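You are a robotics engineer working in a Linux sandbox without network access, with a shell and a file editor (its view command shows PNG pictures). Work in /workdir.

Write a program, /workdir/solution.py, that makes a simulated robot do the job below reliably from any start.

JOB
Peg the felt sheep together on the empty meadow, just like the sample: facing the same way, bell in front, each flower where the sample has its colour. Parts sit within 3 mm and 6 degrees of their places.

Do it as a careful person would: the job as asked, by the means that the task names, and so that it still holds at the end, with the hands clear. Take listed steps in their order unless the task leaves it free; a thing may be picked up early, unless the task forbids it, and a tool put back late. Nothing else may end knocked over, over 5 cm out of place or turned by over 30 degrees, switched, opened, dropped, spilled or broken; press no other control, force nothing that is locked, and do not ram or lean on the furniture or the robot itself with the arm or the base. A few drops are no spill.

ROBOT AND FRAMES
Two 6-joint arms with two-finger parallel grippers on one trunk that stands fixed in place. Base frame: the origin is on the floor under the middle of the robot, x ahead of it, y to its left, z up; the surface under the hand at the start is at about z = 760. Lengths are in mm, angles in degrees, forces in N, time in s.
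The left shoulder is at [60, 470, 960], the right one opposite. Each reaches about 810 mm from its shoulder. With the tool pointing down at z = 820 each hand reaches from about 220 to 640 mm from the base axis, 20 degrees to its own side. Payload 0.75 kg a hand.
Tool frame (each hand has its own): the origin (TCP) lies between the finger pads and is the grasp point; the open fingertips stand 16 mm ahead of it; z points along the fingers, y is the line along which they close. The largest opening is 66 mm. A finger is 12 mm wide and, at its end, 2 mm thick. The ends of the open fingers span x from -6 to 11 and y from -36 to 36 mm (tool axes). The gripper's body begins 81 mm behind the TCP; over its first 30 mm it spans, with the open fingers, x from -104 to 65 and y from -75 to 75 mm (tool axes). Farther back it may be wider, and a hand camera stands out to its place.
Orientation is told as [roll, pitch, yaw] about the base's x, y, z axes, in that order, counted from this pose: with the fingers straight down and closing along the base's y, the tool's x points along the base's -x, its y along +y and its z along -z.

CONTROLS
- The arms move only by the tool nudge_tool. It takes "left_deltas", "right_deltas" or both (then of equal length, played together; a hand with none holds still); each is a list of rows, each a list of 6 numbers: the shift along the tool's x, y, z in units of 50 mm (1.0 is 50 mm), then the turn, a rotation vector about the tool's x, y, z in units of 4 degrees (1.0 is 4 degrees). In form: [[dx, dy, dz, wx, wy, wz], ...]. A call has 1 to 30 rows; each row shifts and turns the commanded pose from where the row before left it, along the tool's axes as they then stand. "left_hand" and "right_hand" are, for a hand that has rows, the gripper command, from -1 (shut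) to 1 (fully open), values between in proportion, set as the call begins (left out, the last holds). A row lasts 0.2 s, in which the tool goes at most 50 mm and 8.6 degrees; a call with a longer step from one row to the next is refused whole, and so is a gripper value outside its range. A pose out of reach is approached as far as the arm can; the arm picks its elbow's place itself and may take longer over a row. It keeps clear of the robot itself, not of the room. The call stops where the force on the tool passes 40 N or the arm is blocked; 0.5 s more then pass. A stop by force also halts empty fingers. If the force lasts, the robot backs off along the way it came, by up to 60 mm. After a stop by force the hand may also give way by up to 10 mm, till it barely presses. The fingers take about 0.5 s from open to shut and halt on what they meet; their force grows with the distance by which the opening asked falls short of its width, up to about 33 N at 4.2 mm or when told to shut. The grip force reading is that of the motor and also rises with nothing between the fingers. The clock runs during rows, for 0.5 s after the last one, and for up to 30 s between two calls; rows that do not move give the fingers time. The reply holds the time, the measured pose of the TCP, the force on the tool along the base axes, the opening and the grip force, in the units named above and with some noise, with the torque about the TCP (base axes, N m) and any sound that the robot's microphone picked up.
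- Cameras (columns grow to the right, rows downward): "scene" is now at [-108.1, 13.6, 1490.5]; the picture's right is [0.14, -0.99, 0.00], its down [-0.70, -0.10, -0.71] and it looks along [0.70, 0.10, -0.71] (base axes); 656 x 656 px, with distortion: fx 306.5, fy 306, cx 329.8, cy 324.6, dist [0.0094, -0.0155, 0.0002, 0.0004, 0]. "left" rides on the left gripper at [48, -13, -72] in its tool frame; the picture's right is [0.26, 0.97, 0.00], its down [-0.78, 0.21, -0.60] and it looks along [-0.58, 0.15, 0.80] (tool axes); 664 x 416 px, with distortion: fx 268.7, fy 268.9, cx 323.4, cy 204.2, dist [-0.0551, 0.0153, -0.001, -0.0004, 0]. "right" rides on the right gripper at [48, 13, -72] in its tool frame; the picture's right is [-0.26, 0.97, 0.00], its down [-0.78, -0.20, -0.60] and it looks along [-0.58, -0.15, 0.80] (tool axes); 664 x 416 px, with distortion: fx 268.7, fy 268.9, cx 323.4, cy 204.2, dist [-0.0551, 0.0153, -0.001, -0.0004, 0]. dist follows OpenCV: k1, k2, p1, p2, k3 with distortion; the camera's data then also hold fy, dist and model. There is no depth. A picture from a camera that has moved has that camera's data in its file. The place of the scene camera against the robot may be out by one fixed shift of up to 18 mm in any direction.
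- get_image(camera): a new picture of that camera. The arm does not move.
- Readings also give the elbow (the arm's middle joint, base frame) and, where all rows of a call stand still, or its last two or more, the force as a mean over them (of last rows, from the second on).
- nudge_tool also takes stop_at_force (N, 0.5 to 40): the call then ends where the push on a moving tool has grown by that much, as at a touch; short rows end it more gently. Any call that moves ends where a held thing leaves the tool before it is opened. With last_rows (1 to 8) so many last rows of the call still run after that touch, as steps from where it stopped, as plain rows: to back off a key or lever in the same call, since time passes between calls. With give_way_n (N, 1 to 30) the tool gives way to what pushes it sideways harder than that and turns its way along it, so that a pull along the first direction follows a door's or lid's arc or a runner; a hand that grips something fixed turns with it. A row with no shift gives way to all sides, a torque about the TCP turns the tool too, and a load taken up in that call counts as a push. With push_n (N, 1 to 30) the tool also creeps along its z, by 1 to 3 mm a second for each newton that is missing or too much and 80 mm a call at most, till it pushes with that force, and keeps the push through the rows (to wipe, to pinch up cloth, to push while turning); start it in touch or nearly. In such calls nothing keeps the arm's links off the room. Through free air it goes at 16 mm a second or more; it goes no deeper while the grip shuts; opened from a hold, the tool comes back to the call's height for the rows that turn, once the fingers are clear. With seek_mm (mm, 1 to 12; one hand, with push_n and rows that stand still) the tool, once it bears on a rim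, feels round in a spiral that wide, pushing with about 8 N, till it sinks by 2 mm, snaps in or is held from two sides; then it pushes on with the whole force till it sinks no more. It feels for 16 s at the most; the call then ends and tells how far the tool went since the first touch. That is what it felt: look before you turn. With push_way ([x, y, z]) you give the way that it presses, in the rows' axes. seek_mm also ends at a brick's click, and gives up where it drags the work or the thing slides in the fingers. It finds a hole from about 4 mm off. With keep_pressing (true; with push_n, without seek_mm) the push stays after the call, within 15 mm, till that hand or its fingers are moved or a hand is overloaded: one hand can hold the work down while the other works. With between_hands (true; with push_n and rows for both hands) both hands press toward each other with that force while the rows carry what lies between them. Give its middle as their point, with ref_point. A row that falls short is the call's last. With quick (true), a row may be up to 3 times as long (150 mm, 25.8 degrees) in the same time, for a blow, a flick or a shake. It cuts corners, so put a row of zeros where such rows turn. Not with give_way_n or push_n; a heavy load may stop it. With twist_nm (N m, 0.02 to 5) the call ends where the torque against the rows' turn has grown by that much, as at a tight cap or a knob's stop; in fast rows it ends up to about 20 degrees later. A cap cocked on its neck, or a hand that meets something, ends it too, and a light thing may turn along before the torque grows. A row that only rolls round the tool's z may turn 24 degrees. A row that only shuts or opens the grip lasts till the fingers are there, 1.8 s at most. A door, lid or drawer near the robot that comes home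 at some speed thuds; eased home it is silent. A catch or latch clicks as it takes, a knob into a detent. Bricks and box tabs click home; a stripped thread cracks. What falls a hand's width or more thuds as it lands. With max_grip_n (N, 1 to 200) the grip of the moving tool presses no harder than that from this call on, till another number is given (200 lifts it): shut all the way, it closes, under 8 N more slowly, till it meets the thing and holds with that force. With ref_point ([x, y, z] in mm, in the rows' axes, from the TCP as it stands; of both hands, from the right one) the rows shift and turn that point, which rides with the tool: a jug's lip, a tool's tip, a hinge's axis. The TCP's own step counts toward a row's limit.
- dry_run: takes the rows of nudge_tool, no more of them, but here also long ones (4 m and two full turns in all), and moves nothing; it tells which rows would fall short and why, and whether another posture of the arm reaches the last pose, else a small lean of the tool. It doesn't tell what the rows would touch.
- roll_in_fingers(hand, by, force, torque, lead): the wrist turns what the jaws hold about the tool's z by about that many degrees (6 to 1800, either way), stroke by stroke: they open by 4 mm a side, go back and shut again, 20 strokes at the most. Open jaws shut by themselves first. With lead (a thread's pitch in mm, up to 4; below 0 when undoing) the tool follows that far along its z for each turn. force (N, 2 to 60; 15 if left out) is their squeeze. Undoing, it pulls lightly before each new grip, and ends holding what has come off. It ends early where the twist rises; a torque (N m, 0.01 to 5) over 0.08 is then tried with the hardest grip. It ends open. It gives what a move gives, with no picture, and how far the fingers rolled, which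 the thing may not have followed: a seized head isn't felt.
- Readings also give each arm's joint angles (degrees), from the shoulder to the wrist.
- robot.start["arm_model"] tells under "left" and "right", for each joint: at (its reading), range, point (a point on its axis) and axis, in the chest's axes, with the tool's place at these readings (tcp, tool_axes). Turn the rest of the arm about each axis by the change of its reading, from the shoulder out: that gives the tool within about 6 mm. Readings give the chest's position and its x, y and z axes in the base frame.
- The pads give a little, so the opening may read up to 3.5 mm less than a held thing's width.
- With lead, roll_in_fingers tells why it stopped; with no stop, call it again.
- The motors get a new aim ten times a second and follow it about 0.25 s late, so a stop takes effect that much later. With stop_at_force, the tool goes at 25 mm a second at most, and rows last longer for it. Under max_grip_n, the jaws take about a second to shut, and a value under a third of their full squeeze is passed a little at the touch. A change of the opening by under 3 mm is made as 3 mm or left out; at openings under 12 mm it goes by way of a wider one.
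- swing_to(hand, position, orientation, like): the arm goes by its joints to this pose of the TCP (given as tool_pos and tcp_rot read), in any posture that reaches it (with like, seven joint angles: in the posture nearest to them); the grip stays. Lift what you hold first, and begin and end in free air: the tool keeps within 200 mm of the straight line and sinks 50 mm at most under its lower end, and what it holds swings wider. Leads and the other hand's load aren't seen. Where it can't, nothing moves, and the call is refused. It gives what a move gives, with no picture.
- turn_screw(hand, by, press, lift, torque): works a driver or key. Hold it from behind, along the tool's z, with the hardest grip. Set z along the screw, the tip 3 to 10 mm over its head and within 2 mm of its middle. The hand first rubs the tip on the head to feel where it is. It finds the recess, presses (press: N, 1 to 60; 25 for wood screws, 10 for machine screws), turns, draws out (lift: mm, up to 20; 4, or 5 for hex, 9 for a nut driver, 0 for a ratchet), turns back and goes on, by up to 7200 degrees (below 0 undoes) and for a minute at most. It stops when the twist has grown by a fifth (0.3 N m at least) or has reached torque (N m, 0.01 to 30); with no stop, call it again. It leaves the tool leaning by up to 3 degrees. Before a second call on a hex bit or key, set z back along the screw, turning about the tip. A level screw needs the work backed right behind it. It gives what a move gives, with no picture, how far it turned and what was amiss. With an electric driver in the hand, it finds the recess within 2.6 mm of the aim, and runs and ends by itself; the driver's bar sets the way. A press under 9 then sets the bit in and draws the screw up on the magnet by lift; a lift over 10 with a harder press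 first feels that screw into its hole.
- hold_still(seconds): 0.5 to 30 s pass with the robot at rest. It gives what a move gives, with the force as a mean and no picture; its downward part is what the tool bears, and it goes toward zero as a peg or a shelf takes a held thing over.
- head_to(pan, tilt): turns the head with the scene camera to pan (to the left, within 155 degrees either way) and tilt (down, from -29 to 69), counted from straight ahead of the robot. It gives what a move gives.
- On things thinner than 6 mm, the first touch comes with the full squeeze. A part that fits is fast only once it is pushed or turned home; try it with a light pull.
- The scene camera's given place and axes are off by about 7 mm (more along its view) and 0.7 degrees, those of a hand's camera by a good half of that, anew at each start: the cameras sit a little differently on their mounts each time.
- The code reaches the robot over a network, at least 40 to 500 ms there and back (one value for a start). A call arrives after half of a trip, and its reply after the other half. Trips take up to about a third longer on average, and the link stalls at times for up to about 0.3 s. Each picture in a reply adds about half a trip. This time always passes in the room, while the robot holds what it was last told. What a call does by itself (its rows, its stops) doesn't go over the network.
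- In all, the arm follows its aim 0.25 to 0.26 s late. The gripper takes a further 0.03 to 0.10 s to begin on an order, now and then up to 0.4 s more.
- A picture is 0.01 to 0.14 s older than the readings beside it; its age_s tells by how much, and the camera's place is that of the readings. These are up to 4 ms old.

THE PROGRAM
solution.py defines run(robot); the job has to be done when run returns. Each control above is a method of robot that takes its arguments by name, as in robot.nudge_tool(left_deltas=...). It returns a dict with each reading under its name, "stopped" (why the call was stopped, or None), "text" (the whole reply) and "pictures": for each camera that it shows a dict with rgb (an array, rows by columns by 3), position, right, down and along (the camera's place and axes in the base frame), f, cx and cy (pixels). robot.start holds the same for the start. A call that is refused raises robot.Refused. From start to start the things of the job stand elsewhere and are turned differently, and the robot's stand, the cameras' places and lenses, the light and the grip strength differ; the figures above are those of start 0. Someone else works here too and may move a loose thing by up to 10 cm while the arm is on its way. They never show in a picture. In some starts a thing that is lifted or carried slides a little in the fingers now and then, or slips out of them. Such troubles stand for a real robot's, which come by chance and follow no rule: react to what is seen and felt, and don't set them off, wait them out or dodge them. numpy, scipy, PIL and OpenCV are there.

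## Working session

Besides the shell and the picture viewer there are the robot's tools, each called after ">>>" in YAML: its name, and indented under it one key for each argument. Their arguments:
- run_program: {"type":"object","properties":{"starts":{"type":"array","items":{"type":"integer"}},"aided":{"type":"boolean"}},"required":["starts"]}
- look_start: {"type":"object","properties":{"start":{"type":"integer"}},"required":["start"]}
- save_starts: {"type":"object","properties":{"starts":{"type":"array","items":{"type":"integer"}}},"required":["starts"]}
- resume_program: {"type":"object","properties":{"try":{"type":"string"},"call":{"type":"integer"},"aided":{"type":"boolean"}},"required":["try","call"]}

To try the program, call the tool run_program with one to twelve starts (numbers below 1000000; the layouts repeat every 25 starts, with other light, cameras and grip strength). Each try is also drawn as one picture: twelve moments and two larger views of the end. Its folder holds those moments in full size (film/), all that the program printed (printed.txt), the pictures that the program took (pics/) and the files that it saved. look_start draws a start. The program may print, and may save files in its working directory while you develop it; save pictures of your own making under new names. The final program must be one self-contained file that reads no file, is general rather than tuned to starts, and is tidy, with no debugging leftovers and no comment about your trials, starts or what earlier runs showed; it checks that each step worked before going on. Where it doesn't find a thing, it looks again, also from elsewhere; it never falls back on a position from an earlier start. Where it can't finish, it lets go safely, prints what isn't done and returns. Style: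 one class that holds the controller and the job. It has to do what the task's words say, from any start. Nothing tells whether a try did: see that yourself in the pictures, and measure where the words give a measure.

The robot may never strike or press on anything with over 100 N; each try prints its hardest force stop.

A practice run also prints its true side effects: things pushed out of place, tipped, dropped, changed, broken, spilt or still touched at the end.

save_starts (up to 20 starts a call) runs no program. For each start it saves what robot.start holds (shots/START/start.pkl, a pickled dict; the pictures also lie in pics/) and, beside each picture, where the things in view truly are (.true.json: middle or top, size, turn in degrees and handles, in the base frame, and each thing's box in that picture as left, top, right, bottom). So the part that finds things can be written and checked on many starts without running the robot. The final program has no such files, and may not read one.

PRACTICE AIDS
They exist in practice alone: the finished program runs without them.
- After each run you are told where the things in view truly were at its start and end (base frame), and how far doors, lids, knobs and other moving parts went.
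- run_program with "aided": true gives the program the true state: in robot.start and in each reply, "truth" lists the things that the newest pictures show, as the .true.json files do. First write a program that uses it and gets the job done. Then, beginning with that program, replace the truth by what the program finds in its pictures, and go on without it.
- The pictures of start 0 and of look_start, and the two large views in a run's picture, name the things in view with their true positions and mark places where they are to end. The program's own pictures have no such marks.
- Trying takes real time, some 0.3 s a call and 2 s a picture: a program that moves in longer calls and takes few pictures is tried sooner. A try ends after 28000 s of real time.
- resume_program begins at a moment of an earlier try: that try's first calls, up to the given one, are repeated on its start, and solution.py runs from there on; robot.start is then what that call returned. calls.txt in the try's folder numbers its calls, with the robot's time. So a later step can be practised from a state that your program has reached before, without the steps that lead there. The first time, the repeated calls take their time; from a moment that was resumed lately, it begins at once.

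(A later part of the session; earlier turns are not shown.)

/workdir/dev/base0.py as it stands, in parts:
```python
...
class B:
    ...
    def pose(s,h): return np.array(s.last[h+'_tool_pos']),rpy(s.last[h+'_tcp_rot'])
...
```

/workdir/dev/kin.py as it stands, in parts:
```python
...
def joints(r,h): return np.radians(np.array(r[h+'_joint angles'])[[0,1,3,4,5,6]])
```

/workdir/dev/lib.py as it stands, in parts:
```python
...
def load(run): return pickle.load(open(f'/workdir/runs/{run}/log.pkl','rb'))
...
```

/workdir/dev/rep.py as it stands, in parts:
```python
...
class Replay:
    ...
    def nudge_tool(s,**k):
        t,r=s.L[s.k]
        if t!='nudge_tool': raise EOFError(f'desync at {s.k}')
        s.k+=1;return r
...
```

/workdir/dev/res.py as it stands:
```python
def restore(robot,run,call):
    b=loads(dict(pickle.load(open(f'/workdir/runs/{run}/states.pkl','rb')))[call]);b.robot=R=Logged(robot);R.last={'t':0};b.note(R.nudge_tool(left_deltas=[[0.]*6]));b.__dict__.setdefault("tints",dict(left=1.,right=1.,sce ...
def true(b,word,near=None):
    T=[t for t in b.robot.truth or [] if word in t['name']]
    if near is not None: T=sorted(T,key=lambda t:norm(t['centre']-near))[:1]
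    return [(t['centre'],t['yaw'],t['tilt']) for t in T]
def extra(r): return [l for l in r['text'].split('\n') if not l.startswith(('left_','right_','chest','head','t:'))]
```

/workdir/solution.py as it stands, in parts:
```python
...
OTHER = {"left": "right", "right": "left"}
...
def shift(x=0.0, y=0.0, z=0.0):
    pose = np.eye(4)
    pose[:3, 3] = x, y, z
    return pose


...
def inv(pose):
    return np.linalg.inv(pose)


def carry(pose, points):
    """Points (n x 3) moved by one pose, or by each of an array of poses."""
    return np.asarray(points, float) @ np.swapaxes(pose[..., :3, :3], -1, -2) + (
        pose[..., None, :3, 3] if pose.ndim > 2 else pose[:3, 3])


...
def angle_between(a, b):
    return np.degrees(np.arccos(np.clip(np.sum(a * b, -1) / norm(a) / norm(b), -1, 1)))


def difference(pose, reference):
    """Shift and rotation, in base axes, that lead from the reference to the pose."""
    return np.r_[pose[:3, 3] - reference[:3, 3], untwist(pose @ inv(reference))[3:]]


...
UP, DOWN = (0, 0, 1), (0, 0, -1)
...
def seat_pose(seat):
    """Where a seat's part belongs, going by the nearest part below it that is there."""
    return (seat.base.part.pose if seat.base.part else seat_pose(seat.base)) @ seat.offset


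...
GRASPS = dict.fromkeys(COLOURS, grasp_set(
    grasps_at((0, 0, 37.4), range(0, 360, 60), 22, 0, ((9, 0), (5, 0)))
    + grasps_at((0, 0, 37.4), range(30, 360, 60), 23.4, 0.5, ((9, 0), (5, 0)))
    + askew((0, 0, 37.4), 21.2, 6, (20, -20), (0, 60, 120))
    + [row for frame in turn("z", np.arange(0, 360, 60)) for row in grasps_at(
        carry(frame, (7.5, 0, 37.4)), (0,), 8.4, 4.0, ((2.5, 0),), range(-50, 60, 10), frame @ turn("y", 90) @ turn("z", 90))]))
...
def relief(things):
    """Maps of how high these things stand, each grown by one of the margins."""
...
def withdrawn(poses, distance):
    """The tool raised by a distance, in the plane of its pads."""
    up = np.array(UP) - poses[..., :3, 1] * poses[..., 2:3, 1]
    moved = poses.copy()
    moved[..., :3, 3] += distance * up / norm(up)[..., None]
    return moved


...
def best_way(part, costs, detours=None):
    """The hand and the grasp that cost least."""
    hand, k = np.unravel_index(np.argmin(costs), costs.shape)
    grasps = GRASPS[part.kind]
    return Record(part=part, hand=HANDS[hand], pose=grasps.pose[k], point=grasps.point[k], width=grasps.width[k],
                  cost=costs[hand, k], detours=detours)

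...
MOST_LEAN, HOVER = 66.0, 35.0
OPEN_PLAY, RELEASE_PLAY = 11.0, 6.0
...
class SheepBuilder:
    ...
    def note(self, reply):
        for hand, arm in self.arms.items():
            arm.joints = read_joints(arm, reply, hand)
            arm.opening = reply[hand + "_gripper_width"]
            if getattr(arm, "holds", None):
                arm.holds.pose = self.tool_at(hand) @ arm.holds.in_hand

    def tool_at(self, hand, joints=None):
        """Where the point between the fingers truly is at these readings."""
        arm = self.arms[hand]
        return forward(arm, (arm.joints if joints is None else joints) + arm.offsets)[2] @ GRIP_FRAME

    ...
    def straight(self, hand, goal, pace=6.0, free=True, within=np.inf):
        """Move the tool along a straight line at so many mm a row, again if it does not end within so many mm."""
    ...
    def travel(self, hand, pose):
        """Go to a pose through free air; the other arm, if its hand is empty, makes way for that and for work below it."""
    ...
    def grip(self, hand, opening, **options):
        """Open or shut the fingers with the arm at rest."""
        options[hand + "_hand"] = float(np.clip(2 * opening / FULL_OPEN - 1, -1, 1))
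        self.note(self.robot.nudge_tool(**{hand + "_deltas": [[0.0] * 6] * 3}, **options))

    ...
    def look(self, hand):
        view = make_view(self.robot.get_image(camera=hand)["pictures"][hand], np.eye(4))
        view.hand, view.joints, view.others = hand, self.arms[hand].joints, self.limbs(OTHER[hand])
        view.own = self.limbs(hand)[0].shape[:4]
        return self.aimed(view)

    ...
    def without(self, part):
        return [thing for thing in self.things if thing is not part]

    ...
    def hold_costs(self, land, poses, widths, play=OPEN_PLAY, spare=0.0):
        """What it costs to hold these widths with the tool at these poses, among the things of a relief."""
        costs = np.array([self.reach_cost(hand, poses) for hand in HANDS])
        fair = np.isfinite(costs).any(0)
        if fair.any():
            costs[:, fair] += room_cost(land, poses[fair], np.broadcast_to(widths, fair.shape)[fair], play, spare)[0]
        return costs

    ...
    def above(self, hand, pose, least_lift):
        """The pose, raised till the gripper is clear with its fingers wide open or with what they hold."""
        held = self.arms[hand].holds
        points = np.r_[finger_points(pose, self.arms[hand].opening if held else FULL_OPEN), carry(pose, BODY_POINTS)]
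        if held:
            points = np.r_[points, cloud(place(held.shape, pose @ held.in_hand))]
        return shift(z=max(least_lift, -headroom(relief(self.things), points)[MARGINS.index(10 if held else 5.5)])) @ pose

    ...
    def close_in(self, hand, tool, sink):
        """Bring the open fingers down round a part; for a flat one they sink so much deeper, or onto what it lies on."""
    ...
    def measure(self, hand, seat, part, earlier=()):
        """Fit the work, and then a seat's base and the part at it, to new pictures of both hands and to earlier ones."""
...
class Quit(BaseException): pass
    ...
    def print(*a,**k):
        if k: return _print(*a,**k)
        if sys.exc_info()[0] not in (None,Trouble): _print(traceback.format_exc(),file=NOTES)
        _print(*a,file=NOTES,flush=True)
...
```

```bash
cd /workdir && cat dev/trace.py dev/logger.py; grep -n "^def " src/c_vision.py; grep -n -A22 "^def track" src/c_vision.py; tail -30 runs/027_start34/notes.txt | cut -c1-220
```

```text
import time,traceback
NOTES=open('notes.txt','w')
def say(*a): print(*a,file=NOTES,flush=True)
def lean(P): return angle_between(P[:3,2],np.array(DOWN))
def hook(name,after=None,before=None):
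    old=getattr(SheepBuilder,name)
    def new(b,*a,**k):
        if before: before(b,*a)
        r=old(b,*a,**k)
        if after: after(b,r,*a)
        return r
    setattr(SheepBuilder,name,new)
def _look(b,v,hand): v.index=sum(t.startswith('pic') for t,_ in b.robot.log)-1;b.lastview=v
hook('look',_look)
def T_(b): return f"[t{b.robot.last['t']:.0f} c{len(b.robot.log)}]"
def keep(b):
    r=b.robot;b.robot=None;lv=b.__dict__.pop('lastview',None);s=dumps(b);b.robot=r;b.lastview=lv
    r.states.append((len(r.log),s))
def _adv(b,seat): keep(b);b.robot.save();say(T_(b),'SEAT',seat.kind,b.seats.index(seat),'try',seat.tries)
hook('advance',before=_adv)
hook('pick',before=lambda b,w:say(T_(b),' pick',w.part.kind,w.hand,f'lean {lean(w.pose):.0f}/{lean(w.part.pose@w.pose):.0f} w {w.width:.1f} cost {w.cost:.1f}','rest' if w.detours else '',w.part.pose[:3,3].round()),after=lambda b,r,w:r or say('  moved'))
_rec=recognise
def recognise(views,shape,poses,scene,*a,**k):
    r=_rec(views,shape,poses,scene,*a,**k);recognise.last=r;return r
_spot=SheepBuilder.spot
def spot(b,view,part,*a):
    p=part.pose
    r=_spot(b,view,part,*a)
    f=recognise.last
    if f.rating: say(f'  spot r {f.rating:.2f} m {f.match:.2f} n {f.count}',difference(f.pose,p).round(1));snap(b.robot,'spot '+part.kind,[view],[f],b.scene_round(p[:3,3],part),(p@part.pivot)[:3,3])
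    return r
SheepBuilder.spot=spot
def _fa0(b,view,part): b.fa=part.pose
def _fa(b,r,view,part): say(f'  again {part.kind} r {part.rating:.2f} upset {part.upset} tilt {angle_between(part.pose[:3,2],np.array(UP)):.0f}',difference(part.pose,b.fa).round(1),'true',truth_of(b,part.kind));snap(b.robot,'again '+part.kind,[view],[part],b.scene_round(part.pose[:3,3],part),(part.pose@part.pivot)[:3,3])
hook('find_again',_fa,_fa0)
hook('inspect',before=lambda b,p:say(T_(b),' INSPECT',p.kind,round(p.rating,2),p.upset,p.pose[:3,3].round()))
def _grip(b,r,hand,opening):
    if opening==0: say(T_(b),'  grip',b.arms[hand].opening,b.robot.last[hand+'_grip_force'],'F',b.robot.last[hand+'_force'],'q',b.arms[hand].joints.round())
    elif abs(b.arms[hand].opening-min(opening,66))>2: say('  open',opening,b.arms[hand].opening)
hook('grip',_grip)
def _hold0(b,hand,views,*a): b.h0=b.arms[hand].holds.in_hand
def _hold(b,r,hand,views,*a):
    if len(views)>1: return
    p=b.arms[hand].holds;say('  hold',untwist(inv(p.pivot)@inv(b.h0)@p.in_hand@p.pivot).round(1),b.arms[hand].opening);snap(b.robot,'hold '+p.kind,[b.lastview],[p],[],(p.pose@p.pivot)[:3,3])
hook('check_hold',_hold,_hold0)
hook('held_way',lambda b,w,*a:say(f'  onward {w.cost:.1f}',hasattr(w,'land') and (untwist(w.rest.pose).round(),bool(w.rest.seat))))
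def _meas0(b,hand,seat,part,*a): b.m0=(seat_pose(seat),getattr(part,'in_hand',None));b.cur=(seat,part)
def truth_of(b,kind): return [(t['centre'],t['yaw'],t['tilt']) for t in (b.robot.truth or []) if kind in t['name']]
def _meas(b,r,hand,seat,part,*a):
    views=fit0.views
    held=b.arms[hand].holds;rel=untwist(inv(seat_pose(seat)@shift(*seat.tip)@shift(z=seat.depth*bool(held)))@part.pose@shift(*seat.tip))
    say(T_(b),f'  meas w {fit0.whole:.2f} m {part.match:.2f} n {part.count} seat',difference(seat_pose(seat),b.m0[0]).round(1),*(['hand',untwist(inv(part.pivot)@inv(b.m0[1])@part.in_hand@part.pivot).round(1)] if held else []),'rel',rel.round(1),*([f'apart {angle_between(*[v.pose[:3,3]-mouth(seat) for v in views[1:]]):.0f}'] if len(views)>2 else []))
    snap(b.robot,('meas ' if held else 'left ')+part.kind,views,[seat.base.part,part]+[t for t in b.group_of(seat) if t is not seat.base.part and t is not part],[],mouth(seat,8))
hook('measure',_meas,_meas0)
def _edge(b,r,hand,point,targets,*a):
    say('   edge',(carry(b.tool_at(hand),point)-targets[-1]).round(1),'dz',round(targets[-1][2]-targets[0][2],1),'F',b.robot.last[hand+'_force'])
hook('edge',_edge)
hook('press',lambda b,r,hand,seat,*a:say('   PRESS',seat.kind,np.round(a,1),b.tip_offset(hand,seat).round(1),'F',b.robot.last[hand+'_force'],'sag',b.arms[hand].sag.round(1)))
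hook('insert',lambda b,r,hand,seat,sym:say('  DONE',seat.kind,np.round(seat_error(seat,b.cur[1].pose),1),f'm {b.cur[1].match:.2f}'))
hook('viewpoint',lambda b,r,*a:r is None and say('  NOVIEW'))
hook('sink',lambda b,r,h,s,*a:say('   SINK',np.round(a,1),b.tip_offset(h,s).round(1),r))
def _d0(b,*a): b.t0=time.time()
hook('detours',lambda b,r,*a:say(f'  detours {len(r.rests)} best {r.values.min(initial=99):.1f} in {time.time()-b.t0:.0f}s'),_d0)
_fit0=fit
def fit(views,things,others=(),searches=(8,4,2.5,2),rig=None,focus=None):
    _fit0(views,things,others,searches,rig,focus)
    if searches==(14,8,4): fit0.whole=things[0].match;fit0.views=views
fit0=Record(whole=0,views=[])
hook('let_go',before=lambda b:say(T_(b),'LETGO',{h:(a.opening,bool(a.holds)) for h,a in b.arms.items()}))
def _stock(b,views,*a):
    say(T_(b),'STOCK',''.join('#' if s.part else '.' for s in b.seats),[(p.kind,round(getattr(p,'rating',0),2)) for p in b.loose if getattr(p,'rating',0)<.5],'missing',[k for k in KINDS if b.wanted(k)>0]);b.robot.save()
hook('take_stock',_stock)
_ti=Trouble.__init__
def _tinit(s,*a): _ti(s,*a);say('TROUBLE',*a,'@',' '.join(f.name for f in traceback.extract_stack()[-14:-1] if f.name not in ('new','run','work','build','attempt')))
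Trouble.__init__=_tinit
class Quit(BaseException): pass
LIMIT=14
def _att(b,*a):
    if sum(s.tries for s in b.seats)-sum(bool(s.part) for s in b.seats)>LIMIT+4: raise Quit
hook('attempt',before=_att)
_run=run;_print=print
def run(robot):
    global print
    R=Logged(robot);t0=time.time()
    import sys
    def print(*a,**k):
        if k: return _print(*a,**k)
        if sys.exc_info()[0] not in (None,Trouble): _print(traceback.format_exc(),file=NOTES)
        _print(*a,file=NOTES,flush=True)
    try: _run(R)
    except Quit: say('QUIT')
    except Exception: say(traceback.format_exc())
    finally: say('END',R.last['t'],time.time()-t0);R.save()


import pickle
np.set_printoptions(precision=2,suppress=True,linewidth=180)
def plain(t): return dict(pose=t.pose.copy(),floor=t.floor,shape=t.shape,kind=getattr(t,'kind',''))
def snap(R,tag,views,things,others,point): R.extra.append((tag,[dict(pose=v.pose.copy(),fingers=[plain(f) for f in v.fingers],index=v.index) for v in views],[plain(t) for t in things],[plain(t) for t in others],np.array(point)))
class Logged:
    def __init__(s,robot): s.r=robot; s.start=robot.start; s.Refused=robot.Refused; s.log=[]; s.tag=''; s.last=robot.start; s.extra=[]; s.states=[]; s.truth=robot.start.get('truth')
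    def __getattr__(s,name):
        def call(**kw):
            r=getattr(s.r,name)(**kw)
            if r.get('truth'): s.truth=r['truth']
            if name=='get_image': s.log.append(('pic '+s.tag,dict(r,pictures={h:{k:v for k,v in p.items() if k!='rgb'} for h,p in r['pictures'].items()})))
            else:
                s.last=r; s.log.append((name,dict(r,args=kw)))
                if r.get('stopped'): print('   STOPPED',len(s.log),r['stopped'])
            return r
        return call
    def save(s): pickle.dump(s.log,open('log.pkl','wb')); pickle.dump(s.extra,open('extra.pkl','wb')); pickle.dump(s.states,open('states.pkl','wb'))
CAL5={'left':([-0.52,0,0.31,2.16,0.58,0.39],[-10.99,0.04,4.29,0.34,0.32,-0.08],[48.5,-13,-72.2,-31.2,-24,72.4]),
      'right':([-1.81,-0.08,0.4,3.2,2.85,0.94],[-3.38,5.59,-8.75,-0.09,-0.24,0.1],[48.5,12.8,-72.8,-25.7,-33.4,100.8])}
def cal5(b):
    for h,(q,m,n) in CAL5.items(): b.arms[h].offsets=np.array(q); b.arms[h].mount=shift(*m[:3])@twist(n)@twist([0,0,0]+m[3:])
import io
class Pick(pickle.Pickler):
    def persistent_id(s,o): return o.__name__ if o is Thing or o is SheepBuilder else None
class Unpick(pickle.Unpickler):
    def persistent_load(s,name): return globals()[name]
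def dumps(o): f=io.BytesIO();Pick(f).dump(o);return f.getvalue()
def loads(s): return Unpick(io.BytesIO(s)).load()
4:def given_camera(picture):
10:def tint_of(picture):
19:def make_view(picture, pose, tint=1.0):
33:def to_pixels(view, local):
44:def project(view, points):
48:def rays(view, pixels):
55:def on_level(view, pixels, height):
61:def in_picture(view, pixels, margin=0.0):
65:def sample(image, pixels):
70:def stuff_map(view, stuff):
81:def likeness(view, stuff, pixels):
86:def dark(light, zero, one):
90:def darker_than_around(light, size):
122:def hit_depths(eye, ways, pose, piece):
137:def hidden(eye, points, scene):
149:def outline(view, thing, scene, spacing=2.5):
199:def find_edges(view, line, search):
222:def motion_rows(view, line, frame):
230:def fit(views, things, others=(), searches=(8, 4, 2.5, 2), rig=None, focus=None):
281:def loose_rig(views, centre, doubt):
288:def track(views, shape, pose, centre, scene):
301:def slide(view, thing, scene, reach):
319:def search(view, thing, poses, reach, scene=()):
332:def green_patches(view):
350:def unblocked(view):
360:def sight(view, points):
367:def vote(views, stuff, points):
377:def spots_of(views, stuff, height, radius, credit=lambda spots: 1, step=2.5):
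386:def best_views(views, point, scene, count=5):
393:def rate(views, thing, scene):
399:def recognise(views, shape, poses, scene, floor=-np.inf, doubt=USUAL_DOUBT, reach=8):
288:def track(views, shape, pose, centre, scene):
289-    """The shape fitted, with its own views, from this pose or, if that matches poorly, from beside it."""
290-    tries = []
291-    for step in np.r_[np.zeros((1, 3)), ring(9, count=6)]:
292-        thing = place(shape, shift(*step) @ pose, (4, 4, 3, 1, 1, 2))
293-        thing.pivot, thing.views = shift(*carry(inv(pose), centre)), [Record(**vars(view)) for view in views]
294-        fit(thing.views, [thing], scene, (14, 8, 4), loose_rig(thing.views, centre, (3, 3, 3, 0.4, 0.4, 0.4)))
295-        tries.append(thing)
296-        if tries[0].match > 0.7:
297-            break
298-    return max(tries, key=lambda thing: thing.match + 0.1 * (thing is tries[0]))
299-
300-
301-def slide(view, thing, scene, reach):
302-    """The shift in the picture, up to reach pixels, that best puts a thing's outline on its edges, and its score."""
303-    line = outline(view, thing, scene)
304-    if len(line.points) < 8:
305-        return np.zeros(2), 0.0
306-    steps = np.arange(-reach, reach + 0.1, 1.0 if reach < 12 else 1.5)
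307-    shifts = np.stack(np.meshgrid(steps, steps), -1).reshape(-1, 2)
308-    weight = np.sqrt([thing.shape[index].trust for index in line.owner])
309-    across = line.normals * np.clip(line.width / 3, 0.8, 1.8)[:, None]
310-    score = np.zeros(len(shifts))
   edge [ 0.3 -0.8  1.2] dz -4.9 F [0.3, 0.7, -0.3]
[t1543 c649]   grip 14.9 7.4 F [0.6, 0.5, 0.3] q [60. 45. 79. -7. 33. 39.]
  hold [-0.4 -0.   1.1 -2.   3.3 -2.3] 14.9
  onward 2.3 False
[t1566 c658]   meas w 0.70 m 0.92 n 123 seat [ 2.4  0.9 -2.9  1.7  2.3 10. ] hand [-0.8  0.   1.   1.2 -3.2  0.5] rel [  4.    0.2  11.1   5.8  -1.  -11.3]
[t1577 c663]   meas w 0.50 m 0.86 n 163 seat [ 0.7  0.2  0.  -0.1 -0.3 -0.2] hand [ 0.1 -0.1  0.2  0.2  1.4  0.4] rel [-0.6 -0.6  7.  -1.8  0.1 -0.3] apart 53
   edge [ 0.4 -0.4 -1.1] dz 0.0 F [1.1, -1.8, 0.5]
   PRESS ear [1. 5.] [ 0.8  0.2 -3.8] F [-2.3, 2.3, 0.5] sag [-0.  -0.9 -0.1 -0.7 -0.4  0.6]
[t1585 c667]   meas w 0.77 m 0.77 n 93 seat [ 1.7  1.3  0.3  0.3 -0.6 -2.7] hand [-0.7 -0.1  1.1  0.1  4.1  1. ] rel [ 1.2  0.3 -3.4 -6.5  0.   1.9]
   PRESS ear [1.2 9. ] [ 1.2 -0.4 -9.2] F [1.1, -1.4, -0.1] sag [-0.  -0.9 -0.1 -0.7 -0.4  0.6]
[t1589 c670]   meas w 0.79 m 0.75 n 76 seat [ 0.7 -0.3 -0.4 -0.1  1.1  1.7] hand [-1.2 -0.5  1.4 -0.9  6.7  4.1] rel [-0.7  0.3 -8.1 -8.4  4.5 -1. ]
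   SINK [1. 5. 9.] [ 0.7  0.4 -8.1] True
[t1598 c676]   meas w 0.81 m 0.82 n 77 seat [-1.6 -0.5  0.5 -0.  -0.7 -0.1] rel [-0.3  0.5 -1.2 -5.3  0.8  0.1]
  DONE ear [2.3 5.4] m 0.82
[t1598 c676] SEAT ear 13 try 1
TROUBLE no ear part is in reach @ _run_module_as_main _run_code <module> advance
no ear part is in reach; looking again
[t1598 c676] LETGO {'left': (65.5, False), 'right': (66.0, False)}
[t1668 c698]  INSPECT ear 0.52 False [737. 177. 763.]
  again ear r 0.55 upset False tilt 30 [ 3.2 -0.4 -0.7  1.5 -0.4  0.2] true [([621.0, -20.0, 895.0], -125.0, 8), ([743.0, 193.0, 764.0], -12.0, 31)]
[t1699 c703] STOCK #############.. [('tuft', np.float64(0.5))] missing []
[t1699 c703] SEAT ear 13 try 4
TROUBLE no ear part is in reach @ _run_module_as_main _run_code <module> advance
no ear part is in reach; looking again
[t1699 c703] LETGO {'left': (65.5, False), 'right': (66.0, False)}
[t1758 c723]  INSPECT ear 0.5 False [737. 176. 763.]
  again ear r 0.54 upset False tilt 30 [ 3.7  0.4 -0.5  1.1  0.2  1.3] true [([621.0, -20.0, 895.0], -125.0, 8), ([743.0, 193.0, 764.0], -12.0, 31)]
[t1789 c728] STOCK #############.. [] missing []
QUIT
END 1789.4 2950.359596014023
```

```bash
cd /workdir && cat > dev/x_push.py <<'EOF'
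exec(open('/workdir/dev/res.py').read())
np.set_printoptions(precision=1,suppress=True,linewidth=170)
def run(robot):
    b=restore(robot,'027_start34',676);R=b.robot
    seat=b.seats[12];part=seat.part
    def tell(tag,hand):
        b.look(hand);b.look(OTHER[hand])
        m=carry(part.pose,(0,10,13))
        print(tag,'ear',true(b,'ear',m),'head',true(b,'head',m),'body',true(b,'body',m),'meadow',true(b,'meadow',m),flush=True)
    grasps=GRASPS['ear'];land=relief(b.without(part))
    costs=b.hold_costs(land,part.pose@grasps.pose,grasps.width)+grasps.cost+5*(np.abs(grasps.width-15.6)>.1)
    way=best_way(part,costs);hand=way.hand
    print(way.cost,way.width,hand,angle_between((part.pose@way.pose)[:3,2],np.array(DOWN)))
    b.travel(hand,b.above(hand,part.pose@way.pose@shift(z=-15),HOVER))
    b.grip(hand,way.width+OPEN_PLAY)
    b.straight(hand,withdrawn(part.pose@way.pose,14),8)
    b.measure(hand,seat,part)
    tell('before',hand)
    b.close_in(hand,part.pose@way.pose,0.)
    b.grip(hand,0,max_grip_n=9);b.grip(hand,0,max_grip_n=200)
    print('grip',b.arms[hand].opening)
    in_hand=inv(b.tool_at(hand))@part.pose
    tell('gripped',hand)
    b.straight(hand,seat_pose(seat)@inv(in_hand),3)
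    tell('upright',hand)
    here=b.tool_at(hand);j0=b.arms[hand].joints.copy()
    for n in (4,8,14,22,30):
        way_=(b.tool_at(hand)[:3,:3].T@np.array(DOWN,float)).tolist()
        try: r=R.nudge_tool(**{hand+'_deltas':[[0.]*6]*25},push_n=n,push_way=way_,keep_pressing=True)
        except R.Refused as e: print('refused',e);break
        b.note(r);print(n,r[hand+'_force'],difference(b.tool_at(hand),here),extra(r))
        tell('push %d'%n,hand)
    r=R.nudge_tool(**{hand+'_deltas':[[0.]*6]*20},push_n=1,push_way=way_);b.note(r);print(r[hand+'_force'],difference(b.tool_at(hand),here),extra(r))
    tell('eased',hand)
    b.grip(hand,way.width+8);print(R.last[hand+'_force'],difference(b.tool_at(hand),here),extra(R.last))
    tell('open',hand)
    R.hold_still(seconds=2);tell('later',hand)
EOF
cat src/*.py dev/logger.py dev/res.py > solution.py; sed 1d dev/x_push.py >> solution.py; python3 -c "import ast;ast.parse(open('solution.py').read())"; python3 - <<'EOF'
import json,glob
f=sorted(glob.glob('/workdir/shots/9/**/*scene*.true.json',recursive=True))[0]
for t in json.load(open(f)) if isinstance(json.load(open(f)),list) else json.load(open(f))['things']: print(t)
EOF
```

```text
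{'name': 'green meadow base', 'centre': [588.0, -15.0, 770.0], 'size': [150.0, 114.0, 20.0], 'yaw': -140.0, 'tilt': 0, 'foot_top_z': [760.0, 780.0], 'box': [333, 248, 379, 287]}
{'name': 'black sheep leg', 'centre': [496.0, 139.0, 792.0], 'size': [11.0, 11.0, 56.0], 'yaw': -135.0, 'tilt': 0, 'foot_top_z': [764.0, 820.0], 'box': [294, 273, 300, 288]}
{'name': 'black sheep leg', 'centre': [524.0, 111.0, 792.0], 'size': [11.0, 11.0, 56.0], 'yaw': -135.0, 'tilt': 0, 'foot_top_z': [764.0, 820.0], 'box': [306, 267, 311, 281]}
{'name': 'black sheep leg', 'centre': [469.0, 113.0, 792.0], 'size': [11.0, 11.0, 56.0], 'yaw': -135.0, 'tilt': 0, 'foot_top_z': [764.0, 820.0], 'box': [302, 282, 308, 296]}
{'name': 'black sheep leg', 'centre': [497.0, 84.0, 792.0], 'size': [11.0, 11.0, 56.0], 'yaw': -135.0, 'tilt': 0, 'foot_top_z': [764.0, 820.0], 'box': [315, 274, 320, 289]}
{'name': 'yellow felt flower', 'centre': [383.0, 26.0, 785.0], 'size': [23.0, 23.0, 43.0], 'yaw': -135.0, 'tilt': 0, 'foot_top_z': [764.0, 807.0], 'box': [332, 312, 341, 324]}
{'name': 'pink felt flower', 'centre': [412.0, 56.0, 785.0], 'size': [23.0, 23.0, 43.0], 'yaw': -135.0, 'tilt': 0, 'foot_top_z': [764.0, 807.0], 'box': [320, 302, 330, 314]}
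{'name': 'blue felt flower', 'centre': [411.0, -2.0, 785.0], 'size': [23.0, 23.0, 43.0], 'yaw': -135.0, 'tilt': 0, 'foot_top_z': [764.0, 807.0], 'box': [343, 304, 353, 315]}
{'name': 'orange felt flower', 'centre': [441.0, 28.0, 785.0], 'size': [23.0, 23.0, 43.0], 'yaw': -135.0, 'tilt': 0, 'foot_top_z': [764.0, 807.0], 'box': [332, 294, 342, 306]}
{'name': 'woolly sheep body', 'centre': [529.0, -169.0, 796.0], 'size': [90.0, 56.0, 72.0], 'yaw': -134.0, 'tilt': 0, 'foot_top_z': [760.0, 832.0], 'box': [395, 262, 430, 298]}
{'name': 'red bell collar', 'centre': [428.0, -134.0, 764.0], 'size': [38.0, 30.0, 9.0], 'yaw': -135.0, 'tilt': 0, 'foot_top_z': [760.0, 769.0], 'box': [393, 310, 407, 321]}
{'name': 'black sheep head', 'centre': [345.0, -30.0, 777.0], 'size': [57.0, 36.0, 34.0], 'yaw': 32.0, 'tilt': 0, 'foot_top_z': [760.0, 794.0], 'box': [349, 326, 366, 348]}
{'name': 'black sheep ear', 'centre': [657.0, 247.0, 764.0], 'size': [16.0, 30.0, 20.0], 'yaw': -95.0, 'tilt': 31, 'foot_top_z': [746.0, 781.0], 'box': [266, 243, 273, 250]}
{'name': 'black sheep ear', 'centre': [743.0, 193.0, 764.0], 'size': [16.0, 30.0, 20.0], 'yaw': -12.0, 'tilt': 31, 'foot_top_z': [746.0, 781.0], 'box': [287, 225, 296, 231]}
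{'name': 'cream wool tuft', 'centre': [686.0, 134.0, 774.0], 'size': [20.0, 20.0, 29.0], 'yaw': -22.0, 'tilt': 0, 'foot_top_z': [760.0, 789.0]}
{'name': 'cream wool tuft', 'centre': [388.0, -61.0, 774.0], 'size': [20.0, 20.0, 29.0], 'yaw': -147.0, 'tilt': 0, 'foot_top_z': [760.0, 789.0], 'box': [367, 318, 375, 327]}
```

>>> resume_program:
  try: "027_start34"
  call: 676
  aided: true

```text
start 34: the program ran to its end; ended at 1665 s after 44 calls; force stops 1, the hardest at 44 N; side effects: none; picture: runs/028_start34/film.png
truly, at the start (base frame, mm): green meadow base middle [588.0, -15.0, 770.0], turned -140.0 degrees; black sheep leg middle [496.0, 139.0, 792.0], turned -135.0 degrees; black sheep leg middle [524.0, 111.0, 792.0], turned -135.0 degrees; black sheep leg middle [469.0, 112.0, 792.0], turned -135.0 degrees; black sheep leg middle [497.0, 84.0, 792.0], turned -135.0 degrees; yellow felt flower middle [383.0, 26.0, 785.0], turned -135.0 degrees; pink felt flower middle [412.0, 56.0, 785.0], turned -135.0 degrees; blue felt flower middle [411.0, -2.0, 785.0], turned -135.0 degrees; orange felt flower middle [441.0, 28.0, 785.0], turned -135.0 degrees; woolly sheep body middle [529.0, -169.0, 796.0], turned -134.0 degrees; red bell collar middle [428.0, -134.0, 764.0], turned -136.0 degrees; black sheep head middle [345.0, -30.0, 777.0], turned 32.0 degrees; black sheep ear middle [657.0, 247.0, 764.0], turned -95.0 degrees; black sheep ear middle [743.0, 193.0, 764.0], turned -12.0 degrees; cream wool tuft middle [686.0, 134.0, 774.0], turned -22.0 degrees; cream wool tuft middle [388.0, -61.0, 774.0], turned -147.0 degrees
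truly, at the end (base frame, mm): green meadow base middle [557.0, -51.0, 770.0], turned -124.0 degrees; black sheep leg middle [563.0, -44.0, 794.0], turned -49.0 degrees; black sheep leg middle [560.0, -69.0, 785.0], turned -36.0 degrees; black sheep leg middle [623.0, -106.0, 766.0], turned 153.0 degrees; black sheep leg middle [583.0, -57.0, 794.0], turned -139.0 degrees; yellow felt flower middle [577.0, 2.0, 788.0], turned -138.0 degrees; pink felt flower middle [540.0, -65.0, 802.0], turned 108.0 degrees; blue felt flower middle [498.0, -138.0, 768.0], turned 167.0 degrees; orange felt flower middle [514.0, -194.0, 768.0], turned -38.0 degrees; woolly sheep body middle [676.0, -25.0, 798.0], turned -54.0 degrees; red bell collar middle [673.0, 6.0, 781.0], turned -54.0 degrees; black sheep head middle [687.0, 24.0, 778.0], turned -53.0 degrees; black sheep ear middle [641.0, 52.0, 766.0], turned 58.0 degrees; black sheep ear middle [743.0, 193.0, 764.0], turned -12.0 degrees; cream wool tuft middle [686.0, 134.0, 774.0], turned -22.0 degrees; cream wool tuft middle [691.0, -50.0, 769.0], turned -32.0 degrees
847.0], -129.0, 2)] meadow [([585.0, -13.0, 770.0], -137.0, 0)]
8 [0.5, 0.8, 9.6] [ 4.3 -3.4 -3.5 -2.3 -2.6 -0.3] ["left joints allow a turn about the tool's z of: [210.0, -140.0]"]
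push 8 ear [([625.0, -25.0, 895.0], -127.0, 4)] head [([616.0, -1.0, 882.0], -129.0, 3)] body [([589.0, -31.0, 847.0], -130.0, 3)] meadow [([585.0, -13.0, 770.0], -137.0, 0)]
14 [1.6, 1.9, 13.6] [13.5  3.3 -9.8 -3.1 -3.7  0.3] ["left joints allow a turn about the tool's z of: [220.0, -130.0]"]
push 14 ear [([633.0, -17.0, 889.0], -126.0, 19)] head [([621.0, 6.0, 879.0], -127.0, 11)] body [([592.0, -27.0, 849.0], -128.0, 11)] meadow [([584.0, -13.0, 770.0], -138.0, 0)]
22 [3.2, 5.2, 22.1] [ 35.8  25.3 -21.6  -4.4  -5.1   3. ] ["left joints allow a turn about the tool's z of: [250.0, -110.0]"]
push 22 ear [([656.0, 5.0, 877.0], -120.0, 24)] head [([639.0, 26.0, 865.0], -121.0, 29)] body [([605.0, -14.0, 851.0], -124.0, 31)] meadow [([584.0, -13.0, 770.0], -138.0, 0)]
   STOPPED 33 stopped in row 13 (left hand): the force on the tool passed its limit at 44 N (the readings are from after the stop); the commanded pose is now the measured one
30 [0.1, 0.5, -0.7] [ 48.8  43.5 -55.7  -4.4  -5.    5.4] ["left joints allow a turn about the tool's z of: [270.0, -80.0]", 'heard: thud, thud', 'stops so far: 1, the hardest at 44 N', 'stopped in row 13 (left hand): the force on the tool passed its limit at 44 N (the readings are from after the stop); the commanded pose is now the measured one']
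push 30 ear [([671.0, 23.0, 844.0], -124.0, 48)] head [([658.0, 29.0, 793.0], -78.0, 80)] body [([638.0, -12.0, 823.0], -82.0, 78)] meadow [([557.0, -51.0, 770.0], -124.0, 0)]
[-2.7, 0.0, 3.0] [ 54.   45.  -54.7  -5.7  -6.1   5.9] ["left joints allow a turn about the tool's z of: [280.0, -70.0]", 'stops so far: 1, the hardest at 44 N']
eased ear [([673.0, 21.0, 843.0], -126.0, 49)] head [([687.0, 24.0, 778.0], -53.0, 92)] body [([676.0, -25.0, 798.0], -54.0, 90)] meadow [([557.0, -51.0, 770.0], -124.0, 0)]
[-2.0, 1.2, 3.0] [ 54.8  45.9 -54.7  -5.8  -6.2   6.2] ["left joints allow a turn about the tool's z of: [280.0, -70.0]", 'stops so far: 1, the hardest at 44 N']
open ear [([641.0, 52.0, 766.0], 58.0, 71)] head [([687.0, 24.0, 778.0], -53.0, 92)] body [([676.0, -25.0, 798.0], -54.0, 90)] meadow [([557.0, -51.0, 770.0], -124.0, 0)]
later ear [([641.0, 52.0, 766.0], 58.0, 71)] head [([687.0, 24.0, 778.0], -53.0, 92)] body [([676.0, -25.0, 798.0], -54.0, 90)] meadow [([557.0, -51.0, 770.0], -124.0, 0)]
```

```bash
cd /workdir && head -12 runs/028_start34/printed.txt | cut -c1-330
```

```text
3.2088879279058093 15.6 left 54.60676243389195
before ear [([621.0, -20.0, 895.0], -125.0, 8)] head [([611.0, 3.0, 883.0], -127.0, 0)] body [([587.0, -27.0, 846.0], -127.0, 0)] meadow [([585.0, -13.0, 770.0], -137.0, 0)]
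grip 14.4
gripped ear [([621.0, -20.0, 896.0], -127.0, 8)] head [([611.0, 4.0, 883.0], -127.0, 0)] body [([588.0, -27.0, 846.0], -127.0, 0)] meadow [([585.0, -13.0, 770.0], -137.0, 0)]
upright ear [([621.0, -21.0, 899.0], -127.0, 2)] head [([611.0, 3.0, 883.0], -128.0, 0)] body [([588.0, -28.0, 846.0], -128.0, 0)] meadow [([585.0, -13.0, 770.0], -137.0, 0)]
4 [0.1, 0.3, 4.8] [ 2.5 -2.7 -2.3 -1.7 -1.7 -0.2] ["left joints allow a turn about the tool's z of: [210.0, -140.0]"]
push 4 ear [([623.0, -24.0, 896.0], -127.0, 2)] head [([614.0, 0.0, 882.0], -129.0, 2)] body [([589.0, -31.0, 847.0], -129.0, 2)] meadow [([585.0, -13.0, 770.0], -137.0, 0)]
8 [0.5, 0.8, 9.6] [ 4.3 -3.4 -3.5 -2.3 -2.6 -0.3] ["left joints allow a turn about the tool's z of: [210.0, -140.0]"]
push 8 ear [([625.0, -25.0, 895.0], -127.0, 4)] head [([616.0, -1.0, 882.0], -129.0, 3)] body [([589.0, -31.0, 847.0], -130.0, 3)] meadow [([585.0, -13.0, 770.0], -137.0, 0)]
14 [1.6, 1.9, 13.6] [13.5  3.3 -9.8 -3.1 -3.7  0.3] ["left joints allow a turn about the tool's z of: [220.0, -130.0]"]
push 14 ear [([633.0, -17.0, 889.0], -126.0, 19)] head [([621.0, 6.0, 879.0], -127.0, 11)] body [([592.0, -27.0, 849.0], -128.0, 11)] meadow [([584.0, -13.0, 770.0], -138.0, 0)]
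22 [3.2, 5.2, 22.1] [ 35.8  25.3 -21.6  -4.4  -5.1   3. ] ["left joints allow a turn about the tool's z of: [250.0, -110.0]"]
```

View /workdir/start0/pics/000_right.png

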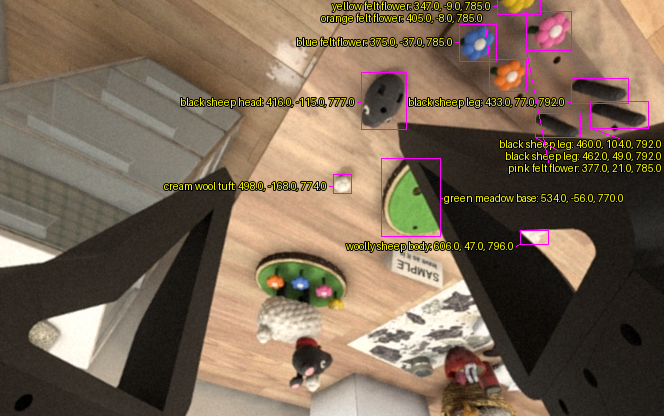

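```bash
cd /workdir && ls start0 start0/pics; python3 dev/fin.py 027 | cut -c1-260; cat dev/fin.py
```

```text
start0:
pics

start0/pics:
000_left.json
000_left.png
000_right.json
000_right.png
000_scene.json
000_scene.png
027 27 e(-18,-6,95|-2,9) e(-16,38,95|0,8) h(-30,16,83|-2,0) t(42,14,56|0) t(-32,16,1|0) c(-24,15,61|0,0) b(8,15,46|-1,0) legs 0011 fl 0000
027 30 e(-16,-6,95|-1,8) e(-17,39,95|2,8) h(-29,16,83|0,0) t(-31,16,1|0) t(41,14,56|0) c(-23,16,61|0,0) b(9,15,46|-2,0) legs 1000 fl 0000
027 31 e(-15,36,95|-2,8) e(-19,-8,95|-5,8) h(-30,15,83|-4,0) t(-32,16,1|0) t(41,13,56|0) c(-23,15,61|-4,0) b(8,14,46|-1,0) legs 0001 fl 0000
027 34 e(-22,30,95|12,8) h(-30,6,83|10,0) t(40,17,57|0) c(-24,7,62|13,0) b(8,12,46|10,0) legs 7336 fl 0000
027 36 e(-16,37,95|1,8) h(-30,15,83|-1,0) t(41,13,56|0) c(-24,14,61|-3,0) b(8,13,46|-2,0) legs 1001 fl 4000
027 37 h(-31,14,83|-1,0) t(40,14,56|0) c(-24,14,61|1,0) b(8,14,46|0,0) legs 0100 fl 0000
027 40 e(-16,37,95|0,8) e(-17,-8,95|-1,8) h(-30,15,83|0,0) t(42,13,56|0) t(-31,15,1|0) c(-23,14,61|-1,0) b(9,14,46|0,0) legs 1001 fl 0000
027 43 e(-19,-8,95|-2,8) h(-32,14,83|0,0) t(40,13,56|0) c(-25,15,61|-1,0) b(7,14,46|-1,0) legs 0000 fl 0000
027 44 e(-18,37,95|4,8) e(-17,-7,95|1,8) h(-31,14,83|2,0) t(-32,14,1|0) t(41,15,56|0) c(-25,14,61|-1,0) b(8,15,46|0,0) legs 0000 fl 0000
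027 45 e(-16,36,95|-3,9) h(-31,15,83|-3,0) t(40,13,56|0) c(-24,14,61|0,0) b(8,14,46|-1,0) legs 0100 fl 0000
027 46 e(-18,36,95|3,8) h(-31,13,83|1,0) t(41,14,56|0) c(-24,13,61|3,0) b(8,14,46|1,0) legs 1110 fl 0004
027 48 e(-17,-9,95|-1,8) e(-18,35,95|2,8) h(-30,13,83|0,0) t(42,14,56|0) c(-24,14,61|0,0) b(8,13,46|0,0) legs 0100 fl 0000
import sys,glob,pickle,numpy as np
NOM=dict(body=(8,14,846),collar=(-21.4,14,861),head=(-29,14,883))
for f in sorted(sum((glob.glob(f'/workdir/runs/{p}*/log.pkl') for p in sys.argv[1:]),[])):
    L=pickle.load(open(f,'rb'))
    T=[r['truth'] for t,r in L if r.get('truth')]
    last={}
    for tr in T[-40:]:
        for n in set(t['name'] for t in tr):
            g=[t for t in tr if t['name']==n]
            if len(g)>=len(last.get(n,[])): last[n]=g
    m=last['green meadow base'][0];c=np.array(m['centre']);a=np.radians(m['yaw']);R=np.array([[np.cos(a),np.sin(a),0],[-np.sin(a),np.cos(a),0],[0,0,1]])
    out=[]
    for n,g in sorted(last.items()):
        for w in ('body','collar','head','ear','tuft'):
            if w in n and 'sample' not in n:
                for t in g:
                    p=R@(np.array(t['centre'])-c*[1,1,0])
                    if np.hypot(*p[:2])<60 and p[2]>830: out.append(f"{w[0]}({p[0]:.0f},{p[1]:.0f},{p[2]%100:.0f}|"+(f"{(t['yaw']-m['yaw']+90)%180-90:.0f}," if w!='tuft' else '')+f"{t['tilt']})")
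    out.append('legs '+''.join(str(t['tilt']) for n,g in last.items() if 'leg' in n for t in g))
    out.append('fl '+''.join(str(t['tilt']) for n,g in last.items() if 'flower' in n for t in g))
    print(f.split('/')[-2][:3],f.split('start')[1].split('/')[0],' '.join(out))
```

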